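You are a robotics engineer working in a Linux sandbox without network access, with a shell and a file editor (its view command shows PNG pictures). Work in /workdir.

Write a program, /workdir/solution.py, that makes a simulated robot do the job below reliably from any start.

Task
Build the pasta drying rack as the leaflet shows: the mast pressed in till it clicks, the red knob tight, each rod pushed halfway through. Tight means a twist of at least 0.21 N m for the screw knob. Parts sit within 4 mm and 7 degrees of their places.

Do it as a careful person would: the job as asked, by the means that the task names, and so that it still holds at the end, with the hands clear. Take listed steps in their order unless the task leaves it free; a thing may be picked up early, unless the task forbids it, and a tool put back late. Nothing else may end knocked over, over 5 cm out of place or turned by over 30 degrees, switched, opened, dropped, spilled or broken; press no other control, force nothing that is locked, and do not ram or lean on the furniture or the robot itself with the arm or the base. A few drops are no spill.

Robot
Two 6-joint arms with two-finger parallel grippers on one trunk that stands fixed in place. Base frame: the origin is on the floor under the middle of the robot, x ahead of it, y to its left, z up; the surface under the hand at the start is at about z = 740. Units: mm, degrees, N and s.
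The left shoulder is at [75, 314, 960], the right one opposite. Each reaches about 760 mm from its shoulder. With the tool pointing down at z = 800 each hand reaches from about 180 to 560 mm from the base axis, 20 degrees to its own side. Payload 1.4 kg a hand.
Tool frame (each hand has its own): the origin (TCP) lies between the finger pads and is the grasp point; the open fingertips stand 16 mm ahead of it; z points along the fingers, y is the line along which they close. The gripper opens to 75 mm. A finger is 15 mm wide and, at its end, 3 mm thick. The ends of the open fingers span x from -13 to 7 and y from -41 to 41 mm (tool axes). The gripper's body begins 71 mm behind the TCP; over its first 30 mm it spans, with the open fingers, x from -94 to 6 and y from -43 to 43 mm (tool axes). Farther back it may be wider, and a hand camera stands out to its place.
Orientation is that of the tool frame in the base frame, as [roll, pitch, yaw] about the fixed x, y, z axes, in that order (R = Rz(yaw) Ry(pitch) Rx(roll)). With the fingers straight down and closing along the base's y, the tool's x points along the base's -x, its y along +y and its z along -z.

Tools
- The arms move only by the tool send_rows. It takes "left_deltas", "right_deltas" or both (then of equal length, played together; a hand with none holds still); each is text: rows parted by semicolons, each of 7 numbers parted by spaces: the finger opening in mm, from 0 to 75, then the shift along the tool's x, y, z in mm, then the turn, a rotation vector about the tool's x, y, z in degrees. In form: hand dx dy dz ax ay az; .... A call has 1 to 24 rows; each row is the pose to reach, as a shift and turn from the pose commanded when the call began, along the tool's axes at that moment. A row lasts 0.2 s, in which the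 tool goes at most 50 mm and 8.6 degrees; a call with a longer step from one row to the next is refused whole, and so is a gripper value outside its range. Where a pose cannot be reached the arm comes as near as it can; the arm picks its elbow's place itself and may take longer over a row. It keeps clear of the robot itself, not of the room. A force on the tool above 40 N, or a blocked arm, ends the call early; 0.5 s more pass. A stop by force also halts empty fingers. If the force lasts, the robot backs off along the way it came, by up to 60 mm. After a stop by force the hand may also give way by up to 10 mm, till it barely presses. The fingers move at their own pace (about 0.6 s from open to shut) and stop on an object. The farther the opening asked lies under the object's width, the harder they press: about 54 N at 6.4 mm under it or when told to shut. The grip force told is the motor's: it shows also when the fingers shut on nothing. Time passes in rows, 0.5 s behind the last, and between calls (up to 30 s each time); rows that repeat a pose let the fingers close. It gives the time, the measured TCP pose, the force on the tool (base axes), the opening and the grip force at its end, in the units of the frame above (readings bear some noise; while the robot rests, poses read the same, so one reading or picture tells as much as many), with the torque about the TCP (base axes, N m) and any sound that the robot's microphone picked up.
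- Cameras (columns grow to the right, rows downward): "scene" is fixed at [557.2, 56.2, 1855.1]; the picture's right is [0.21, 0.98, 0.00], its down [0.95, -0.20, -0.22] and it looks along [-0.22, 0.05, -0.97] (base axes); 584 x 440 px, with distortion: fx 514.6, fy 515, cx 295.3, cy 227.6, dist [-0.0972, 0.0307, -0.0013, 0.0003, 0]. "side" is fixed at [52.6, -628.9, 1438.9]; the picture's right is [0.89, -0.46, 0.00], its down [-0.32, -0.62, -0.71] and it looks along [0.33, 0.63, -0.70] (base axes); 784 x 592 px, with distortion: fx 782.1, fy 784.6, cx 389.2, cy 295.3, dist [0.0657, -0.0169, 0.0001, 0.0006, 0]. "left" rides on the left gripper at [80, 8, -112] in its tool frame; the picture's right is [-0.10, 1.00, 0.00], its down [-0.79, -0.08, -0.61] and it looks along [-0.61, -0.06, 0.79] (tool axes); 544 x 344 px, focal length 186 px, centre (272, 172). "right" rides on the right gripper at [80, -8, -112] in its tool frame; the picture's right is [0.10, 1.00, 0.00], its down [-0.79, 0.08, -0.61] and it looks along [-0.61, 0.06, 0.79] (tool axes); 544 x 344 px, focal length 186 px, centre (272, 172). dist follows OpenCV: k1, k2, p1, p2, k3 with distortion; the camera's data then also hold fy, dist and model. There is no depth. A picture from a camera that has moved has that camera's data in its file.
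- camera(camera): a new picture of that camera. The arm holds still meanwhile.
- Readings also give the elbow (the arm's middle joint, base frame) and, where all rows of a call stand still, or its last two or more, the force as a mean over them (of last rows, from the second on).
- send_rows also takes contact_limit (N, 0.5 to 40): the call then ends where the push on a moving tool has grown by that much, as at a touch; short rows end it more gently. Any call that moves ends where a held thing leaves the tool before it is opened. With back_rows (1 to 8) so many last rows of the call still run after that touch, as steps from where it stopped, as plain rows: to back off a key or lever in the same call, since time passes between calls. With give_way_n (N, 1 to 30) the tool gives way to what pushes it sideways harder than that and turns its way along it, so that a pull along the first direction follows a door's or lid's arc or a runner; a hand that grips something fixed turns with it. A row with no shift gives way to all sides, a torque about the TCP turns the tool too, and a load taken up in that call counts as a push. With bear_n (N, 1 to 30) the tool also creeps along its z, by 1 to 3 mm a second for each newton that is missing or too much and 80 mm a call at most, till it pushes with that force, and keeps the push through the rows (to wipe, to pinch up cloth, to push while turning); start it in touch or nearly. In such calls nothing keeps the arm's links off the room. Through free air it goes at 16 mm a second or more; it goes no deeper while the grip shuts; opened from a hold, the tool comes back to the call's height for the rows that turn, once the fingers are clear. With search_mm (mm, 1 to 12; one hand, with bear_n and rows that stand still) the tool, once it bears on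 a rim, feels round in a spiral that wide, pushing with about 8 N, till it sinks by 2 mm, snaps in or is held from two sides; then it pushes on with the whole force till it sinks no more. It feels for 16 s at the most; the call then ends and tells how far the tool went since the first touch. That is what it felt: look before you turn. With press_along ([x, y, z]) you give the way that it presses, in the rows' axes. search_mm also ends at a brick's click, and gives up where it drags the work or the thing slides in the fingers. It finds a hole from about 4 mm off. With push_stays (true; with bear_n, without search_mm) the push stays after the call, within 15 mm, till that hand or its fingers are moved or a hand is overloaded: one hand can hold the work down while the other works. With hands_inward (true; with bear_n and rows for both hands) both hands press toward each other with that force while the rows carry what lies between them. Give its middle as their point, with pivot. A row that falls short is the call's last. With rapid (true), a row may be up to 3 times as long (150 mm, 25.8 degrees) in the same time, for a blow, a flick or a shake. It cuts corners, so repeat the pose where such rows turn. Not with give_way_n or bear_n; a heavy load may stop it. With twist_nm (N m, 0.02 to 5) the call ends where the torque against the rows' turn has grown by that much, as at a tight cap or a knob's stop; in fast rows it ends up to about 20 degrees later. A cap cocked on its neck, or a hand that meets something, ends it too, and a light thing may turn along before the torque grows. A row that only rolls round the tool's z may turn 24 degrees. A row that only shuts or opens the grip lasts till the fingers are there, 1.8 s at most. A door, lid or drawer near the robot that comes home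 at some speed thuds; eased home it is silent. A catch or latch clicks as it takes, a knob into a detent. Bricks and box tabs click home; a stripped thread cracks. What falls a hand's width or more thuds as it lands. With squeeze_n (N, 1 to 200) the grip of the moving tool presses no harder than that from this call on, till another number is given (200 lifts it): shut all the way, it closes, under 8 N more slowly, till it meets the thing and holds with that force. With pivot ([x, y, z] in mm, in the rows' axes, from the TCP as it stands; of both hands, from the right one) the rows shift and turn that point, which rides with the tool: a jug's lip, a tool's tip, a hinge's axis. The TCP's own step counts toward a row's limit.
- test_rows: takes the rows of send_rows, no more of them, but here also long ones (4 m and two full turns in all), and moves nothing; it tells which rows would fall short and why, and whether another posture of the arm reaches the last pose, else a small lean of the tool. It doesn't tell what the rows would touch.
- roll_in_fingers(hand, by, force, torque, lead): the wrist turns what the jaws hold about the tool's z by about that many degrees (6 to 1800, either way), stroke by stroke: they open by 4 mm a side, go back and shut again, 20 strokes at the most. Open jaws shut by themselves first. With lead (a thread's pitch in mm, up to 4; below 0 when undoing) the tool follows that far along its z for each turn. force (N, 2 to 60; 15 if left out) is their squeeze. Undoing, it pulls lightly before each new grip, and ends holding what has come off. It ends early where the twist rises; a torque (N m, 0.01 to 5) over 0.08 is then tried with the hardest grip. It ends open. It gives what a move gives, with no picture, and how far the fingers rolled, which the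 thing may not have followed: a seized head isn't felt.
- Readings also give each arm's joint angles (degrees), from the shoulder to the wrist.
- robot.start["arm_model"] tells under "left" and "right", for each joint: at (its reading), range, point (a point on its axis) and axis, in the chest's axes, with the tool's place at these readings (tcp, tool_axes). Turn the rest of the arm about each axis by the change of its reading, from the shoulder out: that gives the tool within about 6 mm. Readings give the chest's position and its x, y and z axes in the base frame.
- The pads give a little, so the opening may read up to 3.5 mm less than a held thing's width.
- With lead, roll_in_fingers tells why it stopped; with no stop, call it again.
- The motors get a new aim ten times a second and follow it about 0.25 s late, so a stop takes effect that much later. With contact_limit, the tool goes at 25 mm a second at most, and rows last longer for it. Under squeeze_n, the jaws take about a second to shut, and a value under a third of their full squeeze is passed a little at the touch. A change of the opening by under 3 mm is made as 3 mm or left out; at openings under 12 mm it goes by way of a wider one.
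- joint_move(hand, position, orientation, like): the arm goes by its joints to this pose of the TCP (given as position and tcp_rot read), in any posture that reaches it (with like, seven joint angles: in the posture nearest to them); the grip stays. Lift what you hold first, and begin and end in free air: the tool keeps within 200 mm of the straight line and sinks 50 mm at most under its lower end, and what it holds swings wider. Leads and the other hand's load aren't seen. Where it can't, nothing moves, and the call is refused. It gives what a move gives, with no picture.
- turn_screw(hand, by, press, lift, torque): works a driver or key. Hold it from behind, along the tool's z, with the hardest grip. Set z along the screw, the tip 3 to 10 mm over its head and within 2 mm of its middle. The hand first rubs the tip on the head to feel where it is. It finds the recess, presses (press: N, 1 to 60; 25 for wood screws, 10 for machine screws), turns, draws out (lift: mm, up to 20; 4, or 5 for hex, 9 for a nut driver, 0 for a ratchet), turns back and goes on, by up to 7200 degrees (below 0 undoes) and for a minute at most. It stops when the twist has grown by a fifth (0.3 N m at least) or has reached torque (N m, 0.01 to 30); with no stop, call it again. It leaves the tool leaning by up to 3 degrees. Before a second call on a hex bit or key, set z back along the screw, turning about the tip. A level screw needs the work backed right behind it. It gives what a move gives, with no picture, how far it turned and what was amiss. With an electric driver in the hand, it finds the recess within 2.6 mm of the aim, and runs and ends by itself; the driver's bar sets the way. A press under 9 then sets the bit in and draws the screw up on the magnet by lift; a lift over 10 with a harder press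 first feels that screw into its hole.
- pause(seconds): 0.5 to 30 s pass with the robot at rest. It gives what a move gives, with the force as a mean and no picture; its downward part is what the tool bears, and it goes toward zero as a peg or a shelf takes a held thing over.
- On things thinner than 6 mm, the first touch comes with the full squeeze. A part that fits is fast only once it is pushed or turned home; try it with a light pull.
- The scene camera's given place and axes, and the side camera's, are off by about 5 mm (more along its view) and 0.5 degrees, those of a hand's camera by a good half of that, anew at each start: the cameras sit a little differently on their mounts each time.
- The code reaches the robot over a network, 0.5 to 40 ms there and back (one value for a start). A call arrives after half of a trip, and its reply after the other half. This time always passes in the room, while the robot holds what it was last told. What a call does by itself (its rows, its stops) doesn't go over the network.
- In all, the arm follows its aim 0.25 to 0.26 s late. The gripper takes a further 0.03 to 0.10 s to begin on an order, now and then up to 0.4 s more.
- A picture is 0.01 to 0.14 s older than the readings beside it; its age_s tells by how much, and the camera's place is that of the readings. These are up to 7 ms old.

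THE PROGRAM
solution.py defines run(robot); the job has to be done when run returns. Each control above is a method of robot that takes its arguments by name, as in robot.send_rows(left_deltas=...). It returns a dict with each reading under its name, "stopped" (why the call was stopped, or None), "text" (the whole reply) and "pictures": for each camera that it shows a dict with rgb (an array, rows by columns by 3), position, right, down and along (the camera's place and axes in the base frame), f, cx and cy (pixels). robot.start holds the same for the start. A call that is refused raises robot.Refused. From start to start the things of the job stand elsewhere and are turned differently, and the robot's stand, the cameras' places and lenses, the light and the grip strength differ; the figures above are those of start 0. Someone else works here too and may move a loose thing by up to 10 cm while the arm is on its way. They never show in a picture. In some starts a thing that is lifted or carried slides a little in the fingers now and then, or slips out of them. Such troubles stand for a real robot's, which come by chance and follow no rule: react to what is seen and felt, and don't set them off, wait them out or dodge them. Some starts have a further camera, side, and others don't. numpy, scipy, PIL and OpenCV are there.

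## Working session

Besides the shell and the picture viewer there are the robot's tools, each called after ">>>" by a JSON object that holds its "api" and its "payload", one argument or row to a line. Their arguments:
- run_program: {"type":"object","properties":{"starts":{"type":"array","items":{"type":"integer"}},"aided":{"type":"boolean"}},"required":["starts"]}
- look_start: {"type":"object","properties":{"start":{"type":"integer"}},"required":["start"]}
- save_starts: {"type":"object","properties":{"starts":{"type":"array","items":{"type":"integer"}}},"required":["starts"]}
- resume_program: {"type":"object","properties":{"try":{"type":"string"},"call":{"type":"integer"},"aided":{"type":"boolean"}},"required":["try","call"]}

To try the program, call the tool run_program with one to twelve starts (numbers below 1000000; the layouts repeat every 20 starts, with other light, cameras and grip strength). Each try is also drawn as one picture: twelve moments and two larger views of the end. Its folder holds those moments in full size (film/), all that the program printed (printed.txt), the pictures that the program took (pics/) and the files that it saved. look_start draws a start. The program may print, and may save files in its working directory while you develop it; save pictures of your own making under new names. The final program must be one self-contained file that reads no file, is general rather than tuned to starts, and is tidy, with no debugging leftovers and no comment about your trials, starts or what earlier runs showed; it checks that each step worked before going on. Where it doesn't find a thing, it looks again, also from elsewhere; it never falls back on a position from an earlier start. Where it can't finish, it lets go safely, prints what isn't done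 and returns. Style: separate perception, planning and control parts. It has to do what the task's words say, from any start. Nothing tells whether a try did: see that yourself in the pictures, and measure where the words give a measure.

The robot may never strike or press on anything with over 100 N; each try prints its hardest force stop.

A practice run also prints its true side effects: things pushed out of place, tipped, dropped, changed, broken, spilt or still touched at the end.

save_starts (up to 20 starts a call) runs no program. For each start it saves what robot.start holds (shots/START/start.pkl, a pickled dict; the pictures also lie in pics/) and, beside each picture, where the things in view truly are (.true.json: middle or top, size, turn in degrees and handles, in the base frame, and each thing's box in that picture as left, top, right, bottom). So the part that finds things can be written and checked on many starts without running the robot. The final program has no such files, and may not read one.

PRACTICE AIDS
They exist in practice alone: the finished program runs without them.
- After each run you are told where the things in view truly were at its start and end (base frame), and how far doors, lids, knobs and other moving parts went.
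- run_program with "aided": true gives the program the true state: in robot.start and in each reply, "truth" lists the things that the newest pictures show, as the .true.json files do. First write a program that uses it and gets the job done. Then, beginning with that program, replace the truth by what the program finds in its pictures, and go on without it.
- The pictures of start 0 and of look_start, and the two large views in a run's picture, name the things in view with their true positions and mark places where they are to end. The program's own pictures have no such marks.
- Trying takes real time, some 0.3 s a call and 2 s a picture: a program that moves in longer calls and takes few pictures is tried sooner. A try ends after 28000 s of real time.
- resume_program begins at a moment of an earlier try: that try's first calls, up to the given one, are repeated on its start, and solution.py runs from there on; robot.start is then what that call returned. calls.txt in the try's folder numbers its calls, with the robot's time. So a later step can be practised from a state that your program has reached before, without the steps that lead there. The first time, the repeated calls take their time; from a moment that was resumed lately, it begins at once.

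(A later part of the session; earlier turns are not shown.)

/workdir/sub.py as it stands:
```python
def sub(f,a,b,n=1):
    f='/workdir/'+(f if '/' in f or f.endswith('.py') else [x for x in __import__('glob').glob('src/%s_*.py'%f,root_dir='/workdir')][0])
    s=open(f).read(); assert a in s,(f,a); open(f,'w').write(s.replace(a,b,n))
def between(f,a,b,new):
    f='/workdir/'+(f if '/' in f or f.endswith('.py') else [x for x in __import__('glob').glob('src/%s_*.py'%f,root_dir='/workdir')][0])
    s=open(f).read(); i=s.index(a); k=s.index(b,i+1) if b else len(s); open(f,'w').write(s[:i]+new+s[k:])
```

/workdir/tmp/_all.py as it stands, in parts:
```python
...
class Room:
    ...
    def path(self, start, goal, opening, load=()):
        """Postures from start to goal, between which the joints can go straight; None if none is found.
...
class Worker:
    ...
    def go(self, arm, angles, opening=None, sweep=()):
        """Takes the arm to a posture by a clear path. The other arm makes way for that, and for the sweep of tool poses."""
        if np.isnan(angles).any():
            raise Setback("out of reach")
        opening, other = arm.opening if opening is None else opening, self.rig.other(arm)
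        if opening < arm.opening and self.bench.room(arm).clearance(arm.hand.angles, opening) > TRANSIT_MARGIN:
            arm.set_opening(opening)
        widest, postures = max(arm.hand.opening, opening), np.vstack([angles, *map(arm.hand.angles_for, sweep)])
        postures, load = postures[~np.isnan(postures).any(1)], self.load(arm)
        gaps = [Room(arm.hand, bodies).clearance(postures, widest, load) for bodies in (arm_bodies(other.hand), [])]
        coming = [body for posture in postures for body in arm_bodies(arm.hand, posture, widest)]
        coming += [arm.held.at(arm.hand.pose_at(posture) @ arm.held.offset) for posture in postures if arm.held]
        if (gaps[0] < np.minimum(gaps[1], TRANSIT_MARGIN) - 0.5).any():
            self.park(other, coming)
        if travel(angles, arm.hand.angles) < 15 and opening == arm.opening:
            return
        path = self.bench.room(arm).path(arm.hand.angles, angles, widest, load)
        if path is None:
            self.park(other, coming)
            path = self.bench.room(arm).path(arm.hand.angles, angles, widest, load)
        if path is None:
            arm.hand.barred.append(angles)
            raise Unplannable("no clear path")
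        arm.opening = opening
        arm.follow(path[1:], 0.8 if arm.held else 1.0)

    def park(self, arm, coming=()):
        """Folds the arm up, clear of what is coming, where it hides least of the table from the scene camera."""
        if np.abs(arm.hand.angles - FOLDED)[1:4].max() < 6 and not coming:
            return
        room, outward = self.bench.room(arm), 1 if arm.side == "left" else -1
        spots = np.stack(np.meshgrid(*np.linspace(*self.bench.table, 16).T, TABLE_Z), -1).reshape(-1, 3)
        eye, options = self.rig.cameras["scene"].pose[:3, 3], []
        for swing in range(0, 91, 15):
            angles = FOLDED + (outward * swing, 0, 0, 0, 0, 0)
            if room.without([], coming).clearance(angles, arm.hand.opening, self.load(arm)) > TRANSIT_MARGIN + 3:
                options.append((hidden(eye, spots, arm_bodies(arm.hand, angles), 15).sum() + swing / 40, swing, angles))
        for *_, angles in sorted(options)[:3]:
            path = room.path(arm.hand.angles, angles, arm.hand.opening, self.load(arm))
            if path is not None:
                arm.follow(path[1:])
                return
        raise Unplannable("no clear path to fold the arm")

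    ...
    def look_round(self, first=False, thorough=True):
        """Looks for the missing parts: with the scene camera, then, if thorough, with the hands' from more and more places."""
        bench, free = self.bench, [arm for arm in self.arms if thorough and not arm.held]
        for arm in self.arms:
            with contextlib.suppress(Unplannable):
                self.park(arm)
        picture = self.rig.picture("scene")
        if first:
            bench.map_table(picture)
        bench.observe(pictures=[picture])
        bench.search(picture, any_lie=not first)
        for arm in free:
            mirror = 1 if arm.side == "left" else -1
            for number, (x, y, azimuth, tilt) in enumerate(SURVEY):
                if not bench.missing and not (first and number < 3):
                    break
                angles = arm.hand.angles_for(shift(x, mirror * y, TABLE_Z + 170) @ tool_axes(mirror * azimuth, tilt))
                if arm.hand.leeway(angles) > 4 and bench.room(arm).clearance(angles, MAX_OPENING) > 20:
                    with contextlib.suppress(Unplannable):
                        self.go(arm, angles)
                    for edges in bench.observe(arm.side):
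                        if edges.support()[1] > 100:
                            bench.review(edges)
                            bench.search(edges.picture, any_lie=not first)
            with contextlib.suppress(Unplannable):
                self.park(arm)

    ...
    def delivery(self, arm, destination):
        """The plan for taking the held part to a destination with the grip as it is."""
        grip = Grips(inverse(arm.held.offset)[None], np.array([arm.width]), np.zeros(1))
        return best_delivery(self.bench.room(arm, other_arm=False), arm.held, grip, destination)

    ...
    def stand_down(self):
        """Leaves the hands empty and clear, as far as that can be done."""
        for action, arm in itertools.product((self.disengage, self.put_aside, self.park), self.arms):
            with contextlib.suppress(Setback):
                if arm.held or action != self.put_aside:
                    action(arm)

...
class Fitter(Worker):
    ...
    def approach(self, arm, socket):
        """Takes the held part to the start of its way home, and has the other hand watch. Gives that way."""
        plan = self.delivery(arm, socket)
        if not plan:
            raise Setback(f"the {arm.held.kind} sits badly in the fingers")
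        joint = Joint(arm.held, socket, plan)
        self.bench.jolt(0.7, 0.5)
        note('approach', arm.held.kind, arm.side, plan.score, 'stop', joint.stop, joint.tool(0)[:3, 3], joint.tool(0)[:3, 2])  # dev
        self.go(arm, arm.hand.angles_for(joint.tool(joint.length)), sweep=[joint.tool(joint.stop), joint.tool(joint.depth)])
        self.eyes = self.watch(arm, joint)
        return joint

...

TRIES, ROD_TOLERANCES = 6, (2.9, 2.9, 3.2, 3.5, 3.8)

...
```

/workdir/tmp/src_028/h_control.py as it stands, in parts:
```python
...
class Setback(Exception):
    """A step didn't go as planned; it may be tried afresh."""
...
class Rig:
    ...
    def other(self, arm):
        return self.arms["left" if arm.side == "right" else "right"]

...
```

```bash
cd /workdir; cat src/i_bench.py; grep -n "def belies" -A22 src/d_vision.py; grep -n "def support" -A14 src/d_vision.py
```

```text
# =====================================================================================
# Perception: keeping track of the table and of the parts
# =====================================================================================

GRIPPED_SIGMA = np.array([0.8, 0.3, 0.8, 0.4, 1.2, 0.4])
SLID_SIGMA = np.array([5, 0.3, 5, 0.4, 6, 0.4])


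def sees(found, *bodies, least=10):
    """Whether some picture shows the bodies where they are thought to be."""
    return any(share > 0.6 and count >= least for share, count in (edges.support(*bodies) for edges in found))


class Bench:
    """What is known of the table and the parts, kept up to date from pictures."""

    def __init__(self, rig):
        self.rig, self.estimator = rig, rig.estimator
        self.table = self.leaflet = self.rest = None
        self.parts, self.lies, self.astray = [], {}, set()

    @property
    def fittings(self):
        return [body for body in (self.leaflet, self.rest) if body]

    @property
    def known(self):
        return [part for part in self.parts if not any(part is lost or part.rides_on(lost) for lost in self.astray)]

    @property
    def missing(self):
        """The kinds of the parts that have to be sought."""
        found = collections.Counter(part.kind for part in self.parts if part not in self.astray)
        return list((collections.Counter(KIT) - found).elements())

    def loose(self, kind):
        return [part for part in self.lies if part.kind == kind]

    def with_riders(self, base):
        return [base] + [part for part in self.parts if part.rides_on(base)]

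    @property
    def rack(self):
        """The foot and all that is on it; nothing if the foot has to be sought."""
        return [part for foot in self.loose("foot") for part in self.with_riders(foot)]

    def room(self, arm, without=(), other_arm=True, also=()):
        other = self.rig.other(arm)
        bodies = [part for part in self.parts if part not in (arm.held, *without) and (other_arm or part is not other.held)]
        bodies += [STAND, *furniture(self.table), *self.fittings, *also]
        return Room(arm.hand, bodies + arm_bodies(other.hand) * other_arm)

    def rooms(self):
        """Each arm's room, with the other arm out of the way."""
        return [self.room(arm, other_arm=False) for arm in self.rig.arms.values()]

    def lay(self, part, lie, pose, sigma=LYING_SIGMA):
        """From now on the part lies on the table, at about the pose."""
        middle, axes = place(pose, part.shape.middle), pose[:3, :3] @ lie.pose[:3, :3].T
        pose = lie.at(*middle[:2], heading(axes[:, 0]))
        self.estimator.restart(part, pose, sigma, axes=shift(*middle))
        self.lies[part] = lie
        self.astray.discard(part)

    def unsettle(self, part, distance, angle):
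        """A lying part may have slid and turned by about so much."""
        self.estimator.loosen(part, (distance, distance, 0, 0, 0, angle), shift(*part.middle))

    def jolt(self, distance, angle):
        """The rack may have been pushed by about so much."""
        for foot in self.loose("foot"):
            self.unsettle(foot, distance, angle)

    def lose(self, part):
        """The part is not where it was thought to be. It stays there as an obstacle till it is found."""
        self.estimator.hand_over(part, None)
        self.lies.pop(part, None)
        self.astray.add(part)

    def _fit(self, pictures, unsure=(), guide=0, gone=0.0):
        """Fits all that is known to the pictures. The unsure bodies are first sought widely in the guiding picture."""
        estimator, bodies = self.estimator, self.known
        others = bodies + self.fittings[:1]
        for picture in pictures:
            blurs = {body: estimator.vagueness(picture, body) for body in bodies if body not in unsure}
            vague = [body for body, blur in blurs.items() if blur > 2.5]
            if 2 * len(vague) > np.count_nonzero(list(blurs.values())):
                gone = gone + estimator.scatter(picture, vague, others, (7, 4, 2.5, 1.5), caution=0.001)
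        if unsure:
            gone = gone + estimator.scatter(pictures[guide], list(unsure), others)
        return estimator.fit(pictures, bodies, others, gone=gone)

    def _fit_with_rack(self, pictures, unsure):
        """Like _fit. Where the rack fits badly, it is also tried whether it has been pushed away."""
        memory, found, rack = self.estimator.remember(), self._fit(pictures, unsure), self.rack
        if not rack or rack[0] in unsure or not any(share < 0.65 and count > 30 for share, count in (edges.support(*rack) for edges in found)):
            return found

        def pushed(guide):
            self.estimator.recall(memory)
            if guide is None:
                return self._fit(pictures, unsure)
            self.jolt(5, 5)
            return self._fit(pictures, [*unsure, *rack], guide)

        worths = {None: evidence(found, rack) + 10, **{guide: evidence(pushed(guide), rack) for guide in range(len(pictures))}}
        note('  rack pushed?', np.array(list(worths.values())))  # dev
        return pushed(max(worths, key=worths.get))

    def observe_held(self, part, pictures):
        """Like observe, for a part that may have slid or swung between the fingers."""
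        estimator, hand, memory, trials = self.estimator, part.parent, self.estimator.remember(), []
        swings = (10, -10) if part.shape.size.max() < 50 else ()
        for guide, swing in [(None, 0), *((k, 0) for k in range(len(pictures))), *((0, swing) for swing in swings)]:
            estimator.recall(memory)
            part.offset = shift(0, 0, 10) @ rot_y(swing) @ shift(0, 0, -10) @ part.offset
            estimator.loosen(part, GRIPPED_SIGMA if guide is None else SLID_SIGMA, hand.pose)
            found = self._fit(pictures, [] if guide is None else [part], guide)
            trials.append((evidence(found, [part]), part.offset))
        (usual, at_rest), (best, offset) = trials[0], max(trials, key=lambda trial: trial[0])
        moved = np.linalg.norm(place(offset, part.shape.corners) - place(at_rest, part.shape.corners), axis=1).max()
        note('  trials', np.array([trial[0] for trial in trials]), moved)  # dev
        estimator.recall(memory)
        if best > usual + 2.5 and moved > 1.5:
            part.offset = offset
            estimator.loosen(part, SLID_SIGMA / 2, hand.pose)
        else:
            estimator.loosen(part, GRIPPED_SIGMA, hand.pose)
        return self.observe(pictures=pictures)

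    def observe(self, *names, pictures=None, unsure=()):
        """Takes pictures and fits all that is known to them. Gives the edges of those that fit; loses parts that don't."""
        pictures = pictures or [self.rig.picture(name) for name in names]
        estimator = self.estimator
        while pictures and self.known:
            memory = estimator.remember()
            found = self._fit_with_rack(pictures, unsure)
            for edges in found:  # dev
                show(edges, estimator)  # dev
            poor = [edges for edges in found if len(edges) and edges.support()[0] < 0.45]
            strays = {part for edges in found if edges not in poor for part in self.lies if edges.belies(part)}
            if not poor and not strays:
                return found
            note('poor', len(poor), 'strays', [p.kind for p in strays])  # dev
            estimator.recall(memory)
            pictures = [edges.picture for edges in found if edges not in poor]
            for part in strays:
                self.lose(part)
            unsure = [body for body in unsure if body in self.known]
        return []

    def foresee(self, arm, angles, joint, postures, cameras):
        """For each posture of the other arm: how unsure the cameras would leave the part of a joint, with the arm at angles."""
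        estimator, watcher, doubts = self.estimator, self.rig.other(arm), []
        bodies = [body for body in self.known if np.linalg.norm(body.middle[:2] - joint.base.middle[:2]) < 200 or body is joint.part]

        def imagine(one, posture, names):
            estimator.fade(one.hand, 90)
            one.hand.set_motors(one.hand.motors_for(posture))
            for name in names:
                estimator.foreseen(self.rig.screened(self.rig.blanks[name]), bodies, self.known)

        present = estimator.remember()
        estimator.loosen(joint.part, GRIPPED_SIGMA * 2, arm.hand.pose)
        imagine(arm, angles, [arm.side])
        ready = estimator.remember()
        for posture in postures:
            imagine(watcher, posture, cameras)
            variances = np.diag(self.doubt(joint))
            doubts.append(np.sqrt(variances @ (1, 1, 0.1, 0.2, 0.2, 0.2 * (joint.part.kind not in ROUND))))
            estimator.recall(ready)
        estimator.recall(present)
        return np.array(doubts)

    def doubt(self, joint):
        """The covariance of the part's nose as seen from the base part, in the part's axes."""
        return self.estimator.doubt(joint.part, joint.base, joint.part.pose @ shift(*joint.nose))

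    def review(self, edges):
        """Loses the lying parts that fit a close picture badly and may have been mistaken: the small brown ones, or for missing ones."""
        materials = {BROWN, *(SHAPES[kind].material for kind in self.missing)} - {MARBLE}
        for part in [part for part in self.lies if part.shape.material in materials]:
            share, count = edges.support(part)
            if 0.2 < share < 0.7 and count >= 25:
                note('reviewed', part.kind, share, count)  # dev
                self.lose(part)

    def _seek_rack(self, picture, foot):
        """Tries the foot, with all that rides on it, where it was and at places round about."""
        estimator, rack, start = self.estimator, self.with_riders(foot), foot.pose
        memory, best = estimator.remember(), (0.75, None)
        for x, y, yaw in [(0, 0, 0), *itertools.product((0, -60, 60), (0, -60, 60), (0, -25, 25))]:
            self.lay(foot, table_lies("foot")[0], shift(x, y, 0) @ start @ rot_z(yaw), LYING_SIGMA * (3, 3, 1, 1, 1, 1))
            gone = estimator.scatter(picture, [foot], rack, (10, 6, 4)) + estimator.scatter(picture, rack, self.known)
            share, count = estimator.fit([picture], rack, self.known, gone=gone)[0].support()
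            best = max(best, (share * (count > 80), foot.pose), key=lambda trial: trial[0])
            estimator.recall(memory)
            if best[0] > 0.88:
                break
        self.lose(foot)
        if best[1] is not None:
            self.lay(foot, table_lies("foot")[0], best[1])
            self._fit([picture])
            note('found the rack', foot.middle, best[0])  # dev

    def search(self, picture, window=WHOLE_TABLE, any_lie=False):
        """Looks for the missing parts in a picture, and fits those that it finds."""
        for foot in [part for part in self.astray if len(self.with_riders(part)) > 1]:
            self._seek_rack(picture, foot)
        known, fresh = self.known + self.fittings, []
        for body, lie in find_parts(picture, self.missing, known, window, any_lie):
            part = min((part for part in self.astray if part.kind == body.kind), default=body,
                       key=lambda part: np.linalg.norm(part.middle - body.middle))
            if part is body:
                self.parts.append(part)
            turns = [body.pose @ rot_z(yaw) for yaw in (range(0, 360, 90) if part.kind == "foot" else (0,))]
            self.lay(part, lie, max(turns, key=lambda pose: pose[:3, 0] @ part.pose[:3, 0]), LYING_SIGMA * (3, 3, 1, 1, 1, 1))
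            fresh.append(part)
            note('found', part.kind, part.middle, lie.usual)  # dev
        if fresh:
            show(self.estimator.fit([picture], fresh, known + fresh, (3, 2))[0], self.estimator)  # dev only
            self.estimator.fit([picture], fresh, known + fresh, (3, 2))  # final only
        rods = [rod for rod in self.loose("rod") if self.lies[rod].usual]
        if len(rods) == KIT.count("rod"):
            middle = np.mean([rod.middle for rod in rods], axis=0)
            self.rest = Body("rod rest", shift(*middle[:2], TABLE_Z) @ rot_z(heading(rods[0].pose[:3, 2]) + 90))

    def map_table(self, picture):
        """Notes the table's edges and the leaflet."""
        view = TopView(picture, [])
        span = view.table_span()
        if span is not None:
            self.table = span if self.table is None else np.array([np.minimum(self.table[0], span[0]),
                                                                   np.maximum(self.table[1], span[1])])
            self.leaflet = view.leaflet(self.table) or self.leaflet
241:    def belies(self, body):
242-        """Whether the table top shows where the body is thought to be."""
243-        (share, count), mine = self.support(body), self._outline_of([body])
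244-        if share >= 0.4 or count < 16 or np.ptp(self.pixels[mine], axis=0).max() < 12:
245-            return False
246-        return lookup(self.picture.likeness(MAT), (self.pixels - 2 * self.normal)[mine, None]).mean() > 0.3
247-
248-
249-def evidence(found, bodies):
250-    """How well the edges that were found bear out the bodies' poses: about the number of samples for them less those against."""
251-    total = 0.0
252-    for edges, body in itertools.product(found, bodies):
253-        if len(edges) and body in edges.bodies:
254-            mine = (edges.owner == edges.bodies.index(body)) & (edges.material != STEEL)
255-            hits = np.minimum(edges.misses(0.6)[1] / np.where(edges.outline, 0.25, 0.12), 1)
256-            total += np.where(edges.outline, hits - 0.5, 0.7 * hits - 0.2)[mine].sum()
257-    return total
258-
259-
260-class Estimator:
261-    """One joint Gaussian over the arms' errors, the cameras' places and the parts' poses."""
262-
263-    EDGE_SIGMA = 0.6
236:    def support(self, *bodies):
237-        """The share of the bodies' (or of all) outline samples that lie on a fitting edge, and how many such samples there are."""
238-        mine = self._outline_of(bodies)
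239-        return ((self.misses(0.7)[1][mine] > 0.1).mean(), int(mine.sum())) if mine.any() else (0.0, 0)
240-
241-    def belies(self, body):
242-        """Whether the table top shows where the body is thought to be."""
243-        (share, count), mine = self.support(body), self._outline_of([body])
244-        if share >= 0.4 or count < 16 or np.ptp(self.pixels[mine], axis=0).max() < 12:
245-            return False
246-        return lookup(self.picture.likeness(MAT), (self.pixels - 2 * self.normal)[mine, None]).mean() > 0.3
247-
248-
249-def evidence(found, bodies):
250-    """How well the edges that were found bear out the bodies' poses: about the number of samples for them less those against."""
```

```bash
cd /workdir; cp -r src tmp/src_pre38; cat > tmp/ed38.py <<'EOF'
import sys; sys.path.insert(0,'/workdir')
from sub import *
sub('k','''        plan = self.delivery(arm, socket)
        if not plan:
            raise Setback(f"the {arm.held.kind} sits badly''','''        if not self.bench.rack:
            raise Setback("the rack has been moved")
        plan = self.delivery(arm, socket)
        if not plan:
            raise Setback(f"the {arm.held.kind} sits badly''')
sub('d','if share >= 0.4 or count < 16 or','if share >= 0.4 or count < (40 if body.kind == "foot" else 16) or')
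sub('j','''.any():
            self.park(other, coming)''','''.any():
            self.make_way(arm, coming)''')
sub('j','''        if path is None:
            self.park(other, coming)''','''        if path is None:
            self.make_way(arm, coming)''')
sub('j','''    def park(self, arm, coming=()):''','''    def make_way(self, arm, coming):
        """Has the other arm fold up, clear of what is coming. If this arm bars its way, this one folds first."""
        try:
            self.park(self.rig.other(arm), coming)
        except Unplannable:
            self.park(arm)
            self.park(self.rig.other(arm), coming)

    def park(self, arm, coming=()):''')
sub('j','''        for arm in self.arms:
            with contextlib.suppress(Unplannable):
                self.park(arm)
        picture''','''        for arm in self.arms * 2:
            with contextlib.suppress(Unplannable):
                self.park(arm)
        picture''')
sub('j','itertools.product((self.disengage, self.put_aside, self.park), self.arms)','itertools.product((self.disengage, self.put_aside, self.park, self.park), self.arms)')
sub('l','TRIES, ROD_TOLERANCES = 6,','TRIES, ROD_TOLERANCES = 8,')
EOF
python3 tmp/ed38.py; diff -r tmp/src_pre38 src; cat tmp/dryall.sh; cat src/h_control.py
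```

```text
diff -r tmp/src_pre38/d_vision.py src/d_vision.py
244c244
<         if share >= 0.4 or count < 16 or np.ptp(self.pixels[mine], axis=0).max() < 12:
---
>         if share >= 0.4 or count < (40 if body.kind == "foot" else 16) or np.ptp(self.pixels[mine], axis=0).max() < 12:
diff -r tmp/src_pre38/j_skills.py src/j_skills.py
36c36
<             self.park(other, coming)
---
>             self.make_way(arm, coming)
41c41
<             self.park(other, coming)
---
>             self.make_way(arm, coming)
48a49,56
>     def make_way(self, arm, coming):
>         """Has the other arm fold up, clear of what is coming. If this arm bars its way, this one folds first."""
>         try:
>             self.park(self.rig.other(arm), coming)
>         except Unplannable:
>             self.park(arm)
>             self.park(self.rig.other(arm), coming)
> 
80c88
<         for arm in self.arms:
---
>         for arm in self.arms * 2:
319c327
<         for action, arm in itertools.product((self.disengage, self.put_aside, self.park), self.arms):
---
>         for action, arm in itertools.product((self.disengage, self.put_aside, self.park, self.park), self.arms):
diff -r tmp/src_pre38/k_mating.py src/k_mating.py
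22a23,24
>         if not self.bench.rack:
>             raise Setback("the rack has been moved")
diff -r tmp/src_pre38/l_job.py src/l_job.py
7c7
< TRIES, ROD_TOLERANCES = 6, (2.9, 2.9, 3.2, 3.5, 3.8)
---
> TRIES, ROD_TOLERANCES = 8, (2.9, 2.9, 3.2, 3.5, 3.8)
#!/bin/bash
# usage: dryall.sh starts...   -> tmp/dry_out.txt
cd /workdir; rm -f tmp/dry_?.txt; a=(); b=(); i=0; for s in "$@"; do if (( i++ % 2 )); then b+=($s); else a+=($s); fi; done
./py tmp/dry.py ${a[@]} > tmp/dry_a.txt 2>&1 & ./py tmp/dry.py ${b[@]} > tmp/dry_b.txt 2>&1; wait
cat tmp/dry_a.txt tmp/dry_b.txt > tmp/dry_out.txt
python3 - <<'P'
import re
for blk in re.split(r'\n(?=\d+ cpu)',open('/workdir/tmp/dry_out.txt').read()):
    head=blk.split(' ',3)[:3]; items=re.split(r'\|',blk)
    low=[i.strip() for i in items if re.search(r' -([3-9]\d|2[5-9])\b',i) and i.strip().startswith(('take','->'))]
    odd=[re.sub(r'\s+',' ',i)[:150] for i in items if any(w in i for w in ('SETBACK','DRAG','!limit','Traceback','MISSING'))]
    print(*head,'OK' if 'is built' in blk else 'FAIL','sets',blk.count('SET '),low,odd)
P


# =====================================================================================
# Control: the robot, its soft arms and its cameras
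# =====================================================================================

class Setback(Exception):
    """A step didn't go as planned; it may be tried afresh."""


class Unplannable(Setback):
    """No clear way was found; nothing has moved."""


class Stopped(Setback):
    """The arm was blocked."""


class Slipped(Setback):
    """The held part has left the fingers."""


def read_pose(readings, side):
    pose = shift(*readings[side + "_position"])
    pose[:3, :3] = Rotation.from_euler("xyz", readings[side + "_tcp_rot"], degrees=True).as_matrix()
    return pose


def read_motors(readings, side):
    """The motors' angles, from their own readings and that of the tool's pose, since both are rounded."""
    read, sign = readings[side + "_joint angles"], -1 if side == "left" else 1
    motors = np.array([sign * read[0], read[1], read[3], read[4], sign * (read[5] - 90), sign * read[6]])
    poses, weights = SHOULDERS[side] @ links(motors), np.repeat((0.4, 0.9), 3)
    effect = weights[:, None] * joint_effects(poses, poses[6, :3, 3])
    return motors + np.linalg.solve(effect.T @ effect + np.eye(6), effect.T @ (weights * difference(read_pose(readings, side), poses[6])))


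class Friction:
    """Learns how far each motor trails its aim: by a bias, and by a drag against the way that it goes."""

    def __init__(self):
        self.surplus, self.covariance = np.zeros((6, 2)), np.tile(np.diag([0.25, 0.2]) ** 2, (6, 1, 1))

    def lag(self, motors, ways):
        usual = JOINT_FRICTION + LOAD_FRICTION * np.abs(weight_torques(motors))
        return self.surplus[:, 0] + ways * (usual + self.surplus[:, 1])

    def forget(self, travel):
        kept = np.exp(-travel / 70)
        self.surplus *= kept
        self.covariance = self.covariance * kept ** 2 + Friction().covariance * (1 - kept ** 2 + 0.02)

    def learn(self, motors, ways, lag):
        """Takes in the lag of the joints that have just gone their ways (1 or -1; 0 for the others)."""
        rows = np.column_stack([np.abs(ways), ways])
        spread = np.einsum("jab,jb->ja", self.covariance, rows)
        gain = spread / ((spread * rows).sum(1, keepdims=True) + 0.15 ** 2)
        self.surplus = np.clip(self.surplus + gain * np.clip(lag - self.lag(motors, ways), -0.7, 0.7)[:, None], -0.7, 0.7)
        self.covariance -= gain[:, :, None] * spread[:, None]


class Arm:
    """Moves one arm in true joint angles. Its aims lead the motors by their friction and by the push that is wanted."""

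    STEP_SCATTER = np.array([0.1, 0.2, 0.2, 0.15, 0.12, 0.15])

    def __init__(self, rig, side):
        self.rig, self.side, self.hand, self.friction = rig, side, Hand(side), Friction()
        rig.estimator.add(self.hand.parent, (6, 4, 4, 0.5, 0.7, 0.3))
        rig.estimator.add(self.hand, Hand.ERROR_SIGMA)
        self.hand.set_motors(read_motors(rig.readings, side))
        self.aim = self.hand.motors
        mount = inverse(read_pose(rig.readings, side)) @ given_pose(rig.readings["pictures"][side])
        self.camera = rig.estimator.add(Frame(mount, self.hand), (1.8, 1.8, 2.2, 0.3, 0.3, 0.3))
        self.opening, self.width, self.held, self.lifted = MAX_OPENING, MAX_OPENING, None, False

    @property
    def lag(self):
        return self.aim - self.hand.motors

    @property
    def dropped(self):
        """Whether the held part has left the fingers."""
        return bool(self.held) and self.hand.opening < self.width - 5

    def take_readings(self, readings):
        motors = read_motors(readings, self.side)
        moved = np.abs(motors - self.hand.motors)
        self.hand.trail = np.where(moved > 0.15, -np.sign(self.aim - motors), self.hand.trail)
        lag, band = self.aim - motors - self.carrying(self.hand.angles), 1.3 * self.friction.lag(motors, np.array([[-1], [1]]))
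        self.hand.strain = JOINT_STIFFNESS * (np.clip(lag, band[0] - 0.2, band[1] + 0.2) + motors - self.aim)
        if moved.max() > 0.12:
            self.rig.estimator.fade(self.hand, moved.max())
            self.friction.forget(moved[1:].max())
        self.hand.set_motors(motors)
        self.hand.opening = readings[self.side + "_grip_width"]

    def send(self, aims, **options):
        """Sends the motors through the aims, one a row, with rows put in where a step is too long."""
        aims = np.vstack([self.aim, np.clip(aims, JOINT_RANGES[:, 0] + 0.3, JOINT_RANGES[:, 1] - 0.5)])
        aims[1:, 2] = np.maximum(aims[1:, 2], STRAIGHT_ELBOW)
        counts = np.ceil(self._strides(aims) / 1.15 + 1e-6).astype(int)
        aims = np.vstack([np.linspace(a, b, count + 1)[1:] for a, b, count in zip(aims, aims[1:], counts)])
        for chunk in np.array_split(aims, -(-len(aims) // 24)):
            local = inverse(links(self.aim)[6]) @ links(chunk)[:, 6]
            rows = np.hstack([local[:, :3, 3], Rotation.from_matrix(local[:, :3, :3]).as_rotvec(degrees=True)])
            text = ";".join(f"{self.opening:.1f} " + " ".join(f"{value:.4f}" for value in row) for row in rows)
            self.aim = chunk[-1]
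            reply = self.rig.call("send_rows", **{self.side + "_deltas": text}, **options)
            if reply["stopped"] or any("out of reach" in key for key in reply):
                for arm in self.rig.arms.values():
                    arm.anchor()
                if not reply["stopped"]:
                    self.hand.barred.append(self.hand.angles)
                    raise Setback("out of reach")
                raise (Slipped if self.dropped else Stopped)(str(reply["stopped"]))
        return reply

    def _strides(self, postures):
        """The steps between postures, as shares of a brisk row."""
        poses = links(postures)[:, 6]
        local = inverse(poses[:-1]) @ poses[1:]
        return np.max([np.linalg.norm(local[:, :3, 3], axis=1) / 40, np.abs(np.diff(postures, axis=0)).max(1) / 9,
                       np.degrees(Rotation.from_matrix(local[:, :3, :3]).magnitude()) / 7], axis=0)

    def anchor(self):
        """Makes the aim known again after the robot has changed it, by a move to where the tool is."""
        readings, self.aim = self.rig.readings, self.hand.motors
        with contextlib.suppress(self.rig.robot.Refused):
            self.rig.call("joint_move", hand=self.side, position=readings[self.side + "_position"],
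                          orientation=readings[self.side + "_tcp_rot"], like=readings[self.side + "_joint angles"])

    def lead(self, angles, force=(0, 0, 0), point=(0, 0, 0), torque=(0, 0, 0)):
        """How far the aims must lead for the tool to exert a force (N) at a point (tool frame) and a torque (N m)."""
        jacobian = self.hand.jacobian(angles, place(self.hand.pose_at(angles), point))
        return (np.degrees(jacobian[:3]).T @ force / 1000 + jacobian[3:].T @ torque) / JOINT_STIFFNESS

    def pushing(self, force, point=(0, 0, 0), torque=(0, 0, 0)):
        return functools.partial(self.lead, force=np.asarray(force, float), point=point, torque=np.asarray(torque, float))

    def carrying(self, angles):
        """The lead that bears the load's weight."""
        if not self.held or not self.lifted:
            return np.zeros(6)
        return self.lead(angles, EZ * WEIGHTS[self.held.kind], place(self.held.offset, self.held.shape.middle))

    def aim_for(self, angles, ways, push=None):
        """The aim that takes the joints, going their ways, to true angles. push(angles) gives the lead for a push."""
        motors = self.hand.motors + self.hand.motors_for(angles) - self.hand.motors_for(self.hand.angles)
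        return motors + self.friction.lag(motors, ways) + self.carrying(angles) + (push(angles) if push else 0)

    def follow(self, waypoints, pace=1.0, push=None, rest=1, free=True, **options):
        """Goes through true joint angles, easing in and out. If it goes free of all touch, it learns the friction."""
        hand, waypoints = self.hand, np.vstack([self.hand.angles, waypoints])
        if np.isnan(waypoints).any():
            raise Setback("out of reach")
        fine = np.vstack([waypoints[:1]] + [np.linspace(a, b, 9)[1:] for a, b in itertools.pairwise(waypoints)])
        along = np.r_[0, np.cumsum(self._strides(fine) + 1e-9)]
        count = int(np.ceil(along[-1] / pace + min(2.0, 4 * along[-1] / pace)))
        speeds = np.minimum(np.minimum(np.arange(count) + 0.7, np.arange(count)[::-1] + 0.5), 2.2)
        angles = np.column_stack([np.interp(np.cumsum(speeds) / speeds.sum() * along[-1], along, joint) for joint in fine.T])
        aims, start, ways = [], hand.motors, np.zeros(6)
        for before, after in itertools.pairwise([hand.angles, *angles]):
            ways = np.clip(ways + (after - before) / 0.08, -1, 1)
            aims.append(self.aim_for(after, ways, push))
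        self.ways = ways  # dev
        wanted = aims[-1] - self.friction.lag(hand.motors_for(angles[-1]), ways) - self.carrying(angles[-1])  # dev
        reply = self.send(aims + aims[-1:] * rest, **options)
        if free and not push and slackness(hand.angles) < 1.5:
            ways = np.trunc(ways)
            slid = (ways * (hand.motors - start) > 0.1) | (np.abs(hand.motors - start) > 3)
            stuck = ways * (self.lag - self.carrying(hand.angles) - self.friction.lag(hand.motors, ways)) > 0
            self.friction.learn(hand.motors, ways * (slid | stuck), self.lag - self.carrying(hand.angles))
        trace(self, start, wanted, free and not push)  # dev
        return reply

    def line(self, pose, pace=0.5, **options):
        """Takes the tool straight to a pose."""
        start = self.hand.pose
        miss = difference(pose, start)
        count = int(max(np.linalg.norm(miss[:3]) / 12, np.linalg.norm(miss[3:]) / 4)) + 1
        return self.follow(self.hand.angles_for(np.array([blend(start, pose, (k + 1) / count) for k in range(count)])), pace, **options)

    def trim(self, pose, point, tolerances, axes=None, tries=4):
        """Brings a point of the tool to where it is when the tool has the pose, by the finer joints where they can.

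        The tolerances are along and about the axes. Tells whether they were met.
        """
        weights = np.kron(np.eye(2), np.eye(3) if axes is None else axes[:3, :3].T) / np.asarray(tolerances, float)[:, None]
        for attempt in range(tries + 1):
            miss = weights @ difference(pose @ shift(*point), self.hand.pose @ shift(*point))
            note('    trim', attempt, miss * tolerances, level=2)  # dev
            if np.abs(miss).max() < 1 or attempt == tries:
                break
            effect = weights @ self.hand.jacobian(self.hand.angles, place(self.hand.pose, point))
            options = []
            for used in np.array(list(itertools.product((0, 1), repeat=6))[1:]):
                change = np.linalg.solve(effect.T @ effect * np.outer(used, used) + 0.1 * np.eye(6), used * (effect.T @ miss))
                scatter = (effect ** 2).sum(0) @ (used * self.STEP_SCATTER ** 2)
                options.append((((effect @ change - miss) ** 2).sum() + 0.1 * change @ change + 0.6 * scatter, change))
            self.follow([self.hand.angles + min(options, key=lambda option: option[0])[1]], rest=0)
        return np.abs(miss).max() < 1

    def slacken(self):
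        """Sets the aims so that the arm pushes on nothing."""
        self.send([self.aim_for(self.hand.angles, np.zeros(6))])

    def check_hold(self):
        if self.dropped:
            raise Slipped(f"the {self.held.kind} has slipped out")

    def set_opening(self, opening, **options):
        self.opening = opening
        self.send([self.aim] * 2, **options)


class Rig:
    """The robot with all that is known of its arms and cameras."""

    def __init__(self, robot):
        self.robot, self.readings, self.estimator = robot, dict(robot.start), Estimator()
        self.arms = {side: Arm(self, side) for side in SHOULDERS}
        self.cameras, self.casts, self.heard = {}, {}, ""
        for name in ("scene", *self.arms):
            data = robot.start["pictures"][name]
            self.casts[name] = colour_cast(data["rgb"])
            self.cameras[name] = (self.arms[name].camera if name in self.arms
                                  else self.estimator.add(Frame(given_pose(data)), (4, 4, 8, 0.45, 0.45, 0.45)))
        self.blanks = {name: self.picture(name, robot.start["pictures"][name]).blank() for name in self.cameras}

    def other(self, arm):
        return self.arms["left" if arm.side == "right" else "right"]

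    def call(self, name, **arguments):
        reply = getattr(self.robot, name)(**arguments)
        self.readings.update(reply)
        self.heard += str(reply.get("heard", ""))
        for arm in self.arms.values():
            arm.take_readings(self.readings)
        return reply

    def picture(self, name, data=None):
        data = data or self.robot.camera(camera=name)["pictures"][name]
        return self.screened(Picture(self.cameras[name], data, self.casts[name]))

    def screened(self, picture):
        """The picture, with the robot as it now stands in the way of its view."""
        picture.screens = [STAND] + [body for arm in self.arms.values() for body in arm_bodies(arm.hand)]
        return picture
```

```bash
cd /workdir; cat tmp/dry_before.txt | cut -c1-150 | head -24; time tmp/dryall.sh 3 6 9 12 15 17 2>&1 | cut -c1-220
```

```text
0 cpu 27 take mast l -11|-> l -7 |goal [350.00 20.00] -89 from [339.00 57.00] -92 [] -9 right|take short  l -11|SET [270.00 500.00]|take short  l -7|-
    The rack is built.
2 cpu 30 take mast l -18|-> l -15 |goal [350.00 20.00] 91 from [421.00 -57.00] 72 [] -8 right|take short  l -19|-> l -6 |take spacer l -12|-> l -9 sto
    The rack is built.
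4 cpu 32 take mast l -15|-> l -10 |goal [370.00 40.00] -85 from [421.00 24.00] -82 [] -9 left|take short  l -12|-> l -6 |take spacer l -12|-> l -9 sto
    The rack is built.
6 cpu 26 take knob l -3|SET [464.00 300.00]|take mast l -19|-> l -15 |goal [390.00 40.00] 7 from [583.00 -31.00] 2 ['short block'] -9 right|take short
    The rack is built.
8 cpu 30 take knob l -4|SET [510.00 260.00]|take mast l -9|-> l -5 |goal [370.00 40.00] 95 from [447.00 33.00] 106 [] -8 left|take short  l -6|-> l -3
    The rack is built.
10 cpu 35 take medium l -3|SET [488.00 303.00]|take mast l -22|-> l -17 |goal [370.00 40.00] -85 from [470.00 76.00] -101 [] -8 right|take short  l -7
    The rack is built.
12 cpu 40 take short  l -15|SET [470.00 380.00]|take medium l -7|SET [590.00 340.00]|take mast l -20|-> l -17 |goal [390.00 40.00] -173 from [531.00 -
    The rack is built.
14 cpu 26 take knob l -9|SET [510.00 315.00]|take mast l -14|-> l -11 |goal [370.00 40.00] 5 from [364.00 63.00] 10 [] -9 left|take short  l -18|-> l 
    The rack is built.
16 cpu 27 take mast l -26|SET [355.00 410.00]|take mast l -22|-> l -19 |goal [410.00 40.00] -82 from [477.00 -34.00] -123 [] -8 left|take short  l -15
    The rack is built.
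18 cpu 37 take mast l -16|SET [253.00 426.00]|take mast l -12|-> l -7 |goal [370.00 0.00] 1 from [464.00 -103.00] -2 [] -9 left|take short  l -23|-> l
    The rack is built.
1 cpu 30 take mast l -17|-> l -13 |goal [350.00 20.00] 91 from [286.00 -90.00] 95 [] -8 left|DRAG short block [210.00 246.00] [70.00 -2.00] -31 3|take
    The rack is built.
3 cpu 27 take knob l -4|SET [539.00 300.00]|take mast l -15|-> l -12 |goal [370.00 40.00] 95 from [559.00 -19.00] 107 [] -9 left|take short  l -8|-> l
    The rack is built.
3 cpu 23 OK sets 1 [] []
9 cpu 33 OK sets 2 [] []
15 cpu 2 FAIL sets 1 [] [' SETBACK at \'press the mast in\': zero-size array to reduction operation minimum which has no identity Traceback (most recent call last): File "/workdi', ' SETBACK at \'press the mast in\': zer
6 cpu 25 OK sets 2 [] []
12 cpu 32 OK sets 4 [] []
17 cpu 30 OK sets 2 [] []
real	1m30.175s
user	2m26.151s
sys	0m1.363s
```

```bash
cd /workdir; grep -n -A16 "^15 cpu" tmp/dry_out.txt | cut -c1-220 | head -40; cat tmp/dry.py | head -80
```

```text
7:15 cpu 2 take mast r -16|SET [321.00 -304.00]|
8-    SETBACK at 'press the mast in': zero-size array to reduction operation minimum which has no identity Traceback (most recent call last):
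9-  File "/workdir/tmp/_all.py", line 3058, in attempt
10-    step()
11-    ~~~~^^
12-  File "/workdir/tmp/_all.py", line 3085, in raise_mast
13-    self.mast = self.fitter.mount("mast", into_foot(self.foot), self.fitter.press).part
14-                ~~~~~~~~~~~~~~~~~^^^^^^^^^^^^^^^^^^^^^^^^^^^^^^^^^^^^^^^^^^^^^^^^^
15-  File "/workdir/tmp/_all.py", line 2778, in mount
16-    arm = self.fetch(kind, socket)
17-  File "/workdir/tmp/_all.py", line 2586, in fetch
18-    plans = {part: best_plan(rooms, part, destination) for part in parts}
19-                   ~~~~~~~~~^^^^^^^^^^^^^^^^^^^^^^^^^^
20-  File "/workdir/tmp/_all.py", line 1481, in best_plan
21-    return best_of(best_delivery(room.without([body]), body, grips.rated(pick_merits(room, body.pose @ grips.poses, grips.widths)),
22-                                 destination) for room in rooms)
23-  File "/workdir/tmp/_all.py", line 1404, in best_of
# kinematic dry run of the whole job on true places: finds planning failures
from dev import *
import time, traceback
Dev.pics=False; Dev.level=0; G['save_state']=lambda *a,**k:None
VERB=os.environ.get('V')
def dry(s,stop=99):
    st,j,tr=shot(s); w=j.fitter; b=w.bench; out=[]; T=time.process_time()
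    for a in w.arms: a.hand.set_motors(a.hand.motors_for(FOLDED+((60 if a.side=='left' else -60),0,0,0,0,0)))
    st2=shot(s)[1].fitter; st2.bench.map_table(st2.rig.picture('scene',st['pictures']['scene'])); b.table,b.leaflet=st2.bench.table,st2.bench.leaflet
    if s%20 in (1,7): b.leaflet=Body('leaflet',shift(575,-80,740)@rot_y(30))
    things=[]
    for f in glob.glob(f'/workdir/shots/{s}/pics/*.true.json'):
        d=json.load(open(f))
        for t in truth_bodies(d['things'] if isinstance(d,dict) else d):
            if not any(np.linalg.norm(t.middle-u.middle)<5 for u in things): things.append(t)
    for t in things:
        b.parts.append(t); b.lay(t,[l for l in LIES if l.kind==t.kind][0],t.pose if t.kind not in('mast','rod') else t.pose)
        if t.kind in ('mast','rod'): pass
    rods=b.loose('rod'); mid=np.mean([r.middle for r in rods],0); b.rest=Body('rod rest',shift(*mid[:2],TABLE_Z)@rot_z(heading(rods[0].pose[:3,2])+90))
    if b.missing: out.append('MISSING %s'%b.missing)
    def say(*a): 
        out.append(' '.join('%.0f'%x if isinstance(x,float) else str(x) for x in a))
        if VERB: print('   ',out[-1],flush=True)
    def follow(a,wp,*x,**k):
        wp=np.array(wp).reshape(-1,6)
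        if np.isnan(wp).any(): raise Setback('out of reach (nan)')
        if a.hand.leeway(wp).min()<-0.5: say('!limit',[f.name for f in traceback.extract_stack()[-4:-1]],a.hand.leeway(wp).min())
        a.hand.set_motors(a.hand.motors_for(wp[-1])); a.hand.set_motors(a.hand.motors_for(wp[-1])); a.hand.opening=a.opening or a.hand.opening
    Arm.follow=follow; Arm.slacken=lambda a:None; Arm.trim=lambda a,p,*x,**k: follow(a,[a.hand.angles_for(p)])
    def opening(a,o): a.opening=o; a.hand.opening=o or 30
    Arm.set_opening=opening
    def close_on(w,a,part,plan): follow(a,[a.hand.angles_for(part.pose@plan.grip)]); a.opening=0; a.hand.opening=plan.width
    Worker.close_on=close_on; Worker.confirm=lambda *a:True; Worker.inspect=lambda *a:True; Worker.survey=lambda *a:None; Worker.look_round=lambda w,*a,**k:[w.park(a) for a in w.arms if not a.held]
    Bench.observe=lambda *a,**k:[]; Bench.foresee=lambda b,arm,angles,joint,p,c:np.arange(len(p))*1.0+1
    def nt(*a,level=1):
        if a[0]=='take': say('take',a[1][:6],a[2][0],a[3])
        elif a[0]=='approach': say('->',a[2][0],a[3],'stop%.0f'%a[5] if a[5]>1 else '')
        elif a[0]=='goal': say('goal',a[1].round(),a[2],'from',a[4][:2].round(),a[5],a[6],a[7] and '%.0f %s'%a[7])
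        elif a[0]=='set down': say('SET',a[3][:2].round())
        elif a[0]=='stroke': say('stroke',a[1][0],a[3],a[4][0]-a[4][1])
        elif str(a[0]).startswith('SETBACK'): say('\n   ',*a)
    G['note']=nt
    def press(w,a,joint): w.advance(a,joint,5); w.release(a,joint)
    G['sees']=lambda *a,**k:True; Bench.lose=lambda *a:None
    Fitter.press=press; Winder.turn_slowly=lambda *a:[0.5,0.5]; Winder.turn_briskly=lambda w,az: setattr(w.knob,'offset',shift(0,0,-1)@w.knob.offset) or True
    if not hasattr(Worker,'drag0'): Worker.drag0=Worker.drag
    Worker.drag=lambda w,p,d:(say('DRAG',p.kind,p.middle[:2].round(),d.way[:2].round(),d.score,d.force),w.drag0(p,d))
    G['TRIES']=2; G['print']=lambda *a:say('\n   ',*a)
    if stop<99:
        steps=list(j.steps())[:stop]; j.steps=lambda: steps
    try: j.do()
    except Exception: say(traceback.format_exc())
    print(s,"cpu %.0f"%(time.process_time()-T),"|".join(out).replace('| ->','->'),flush=True)
    return j
if __name__=='__main__':
    for s in map(int,sys.argv[1:]): dry(s)
```

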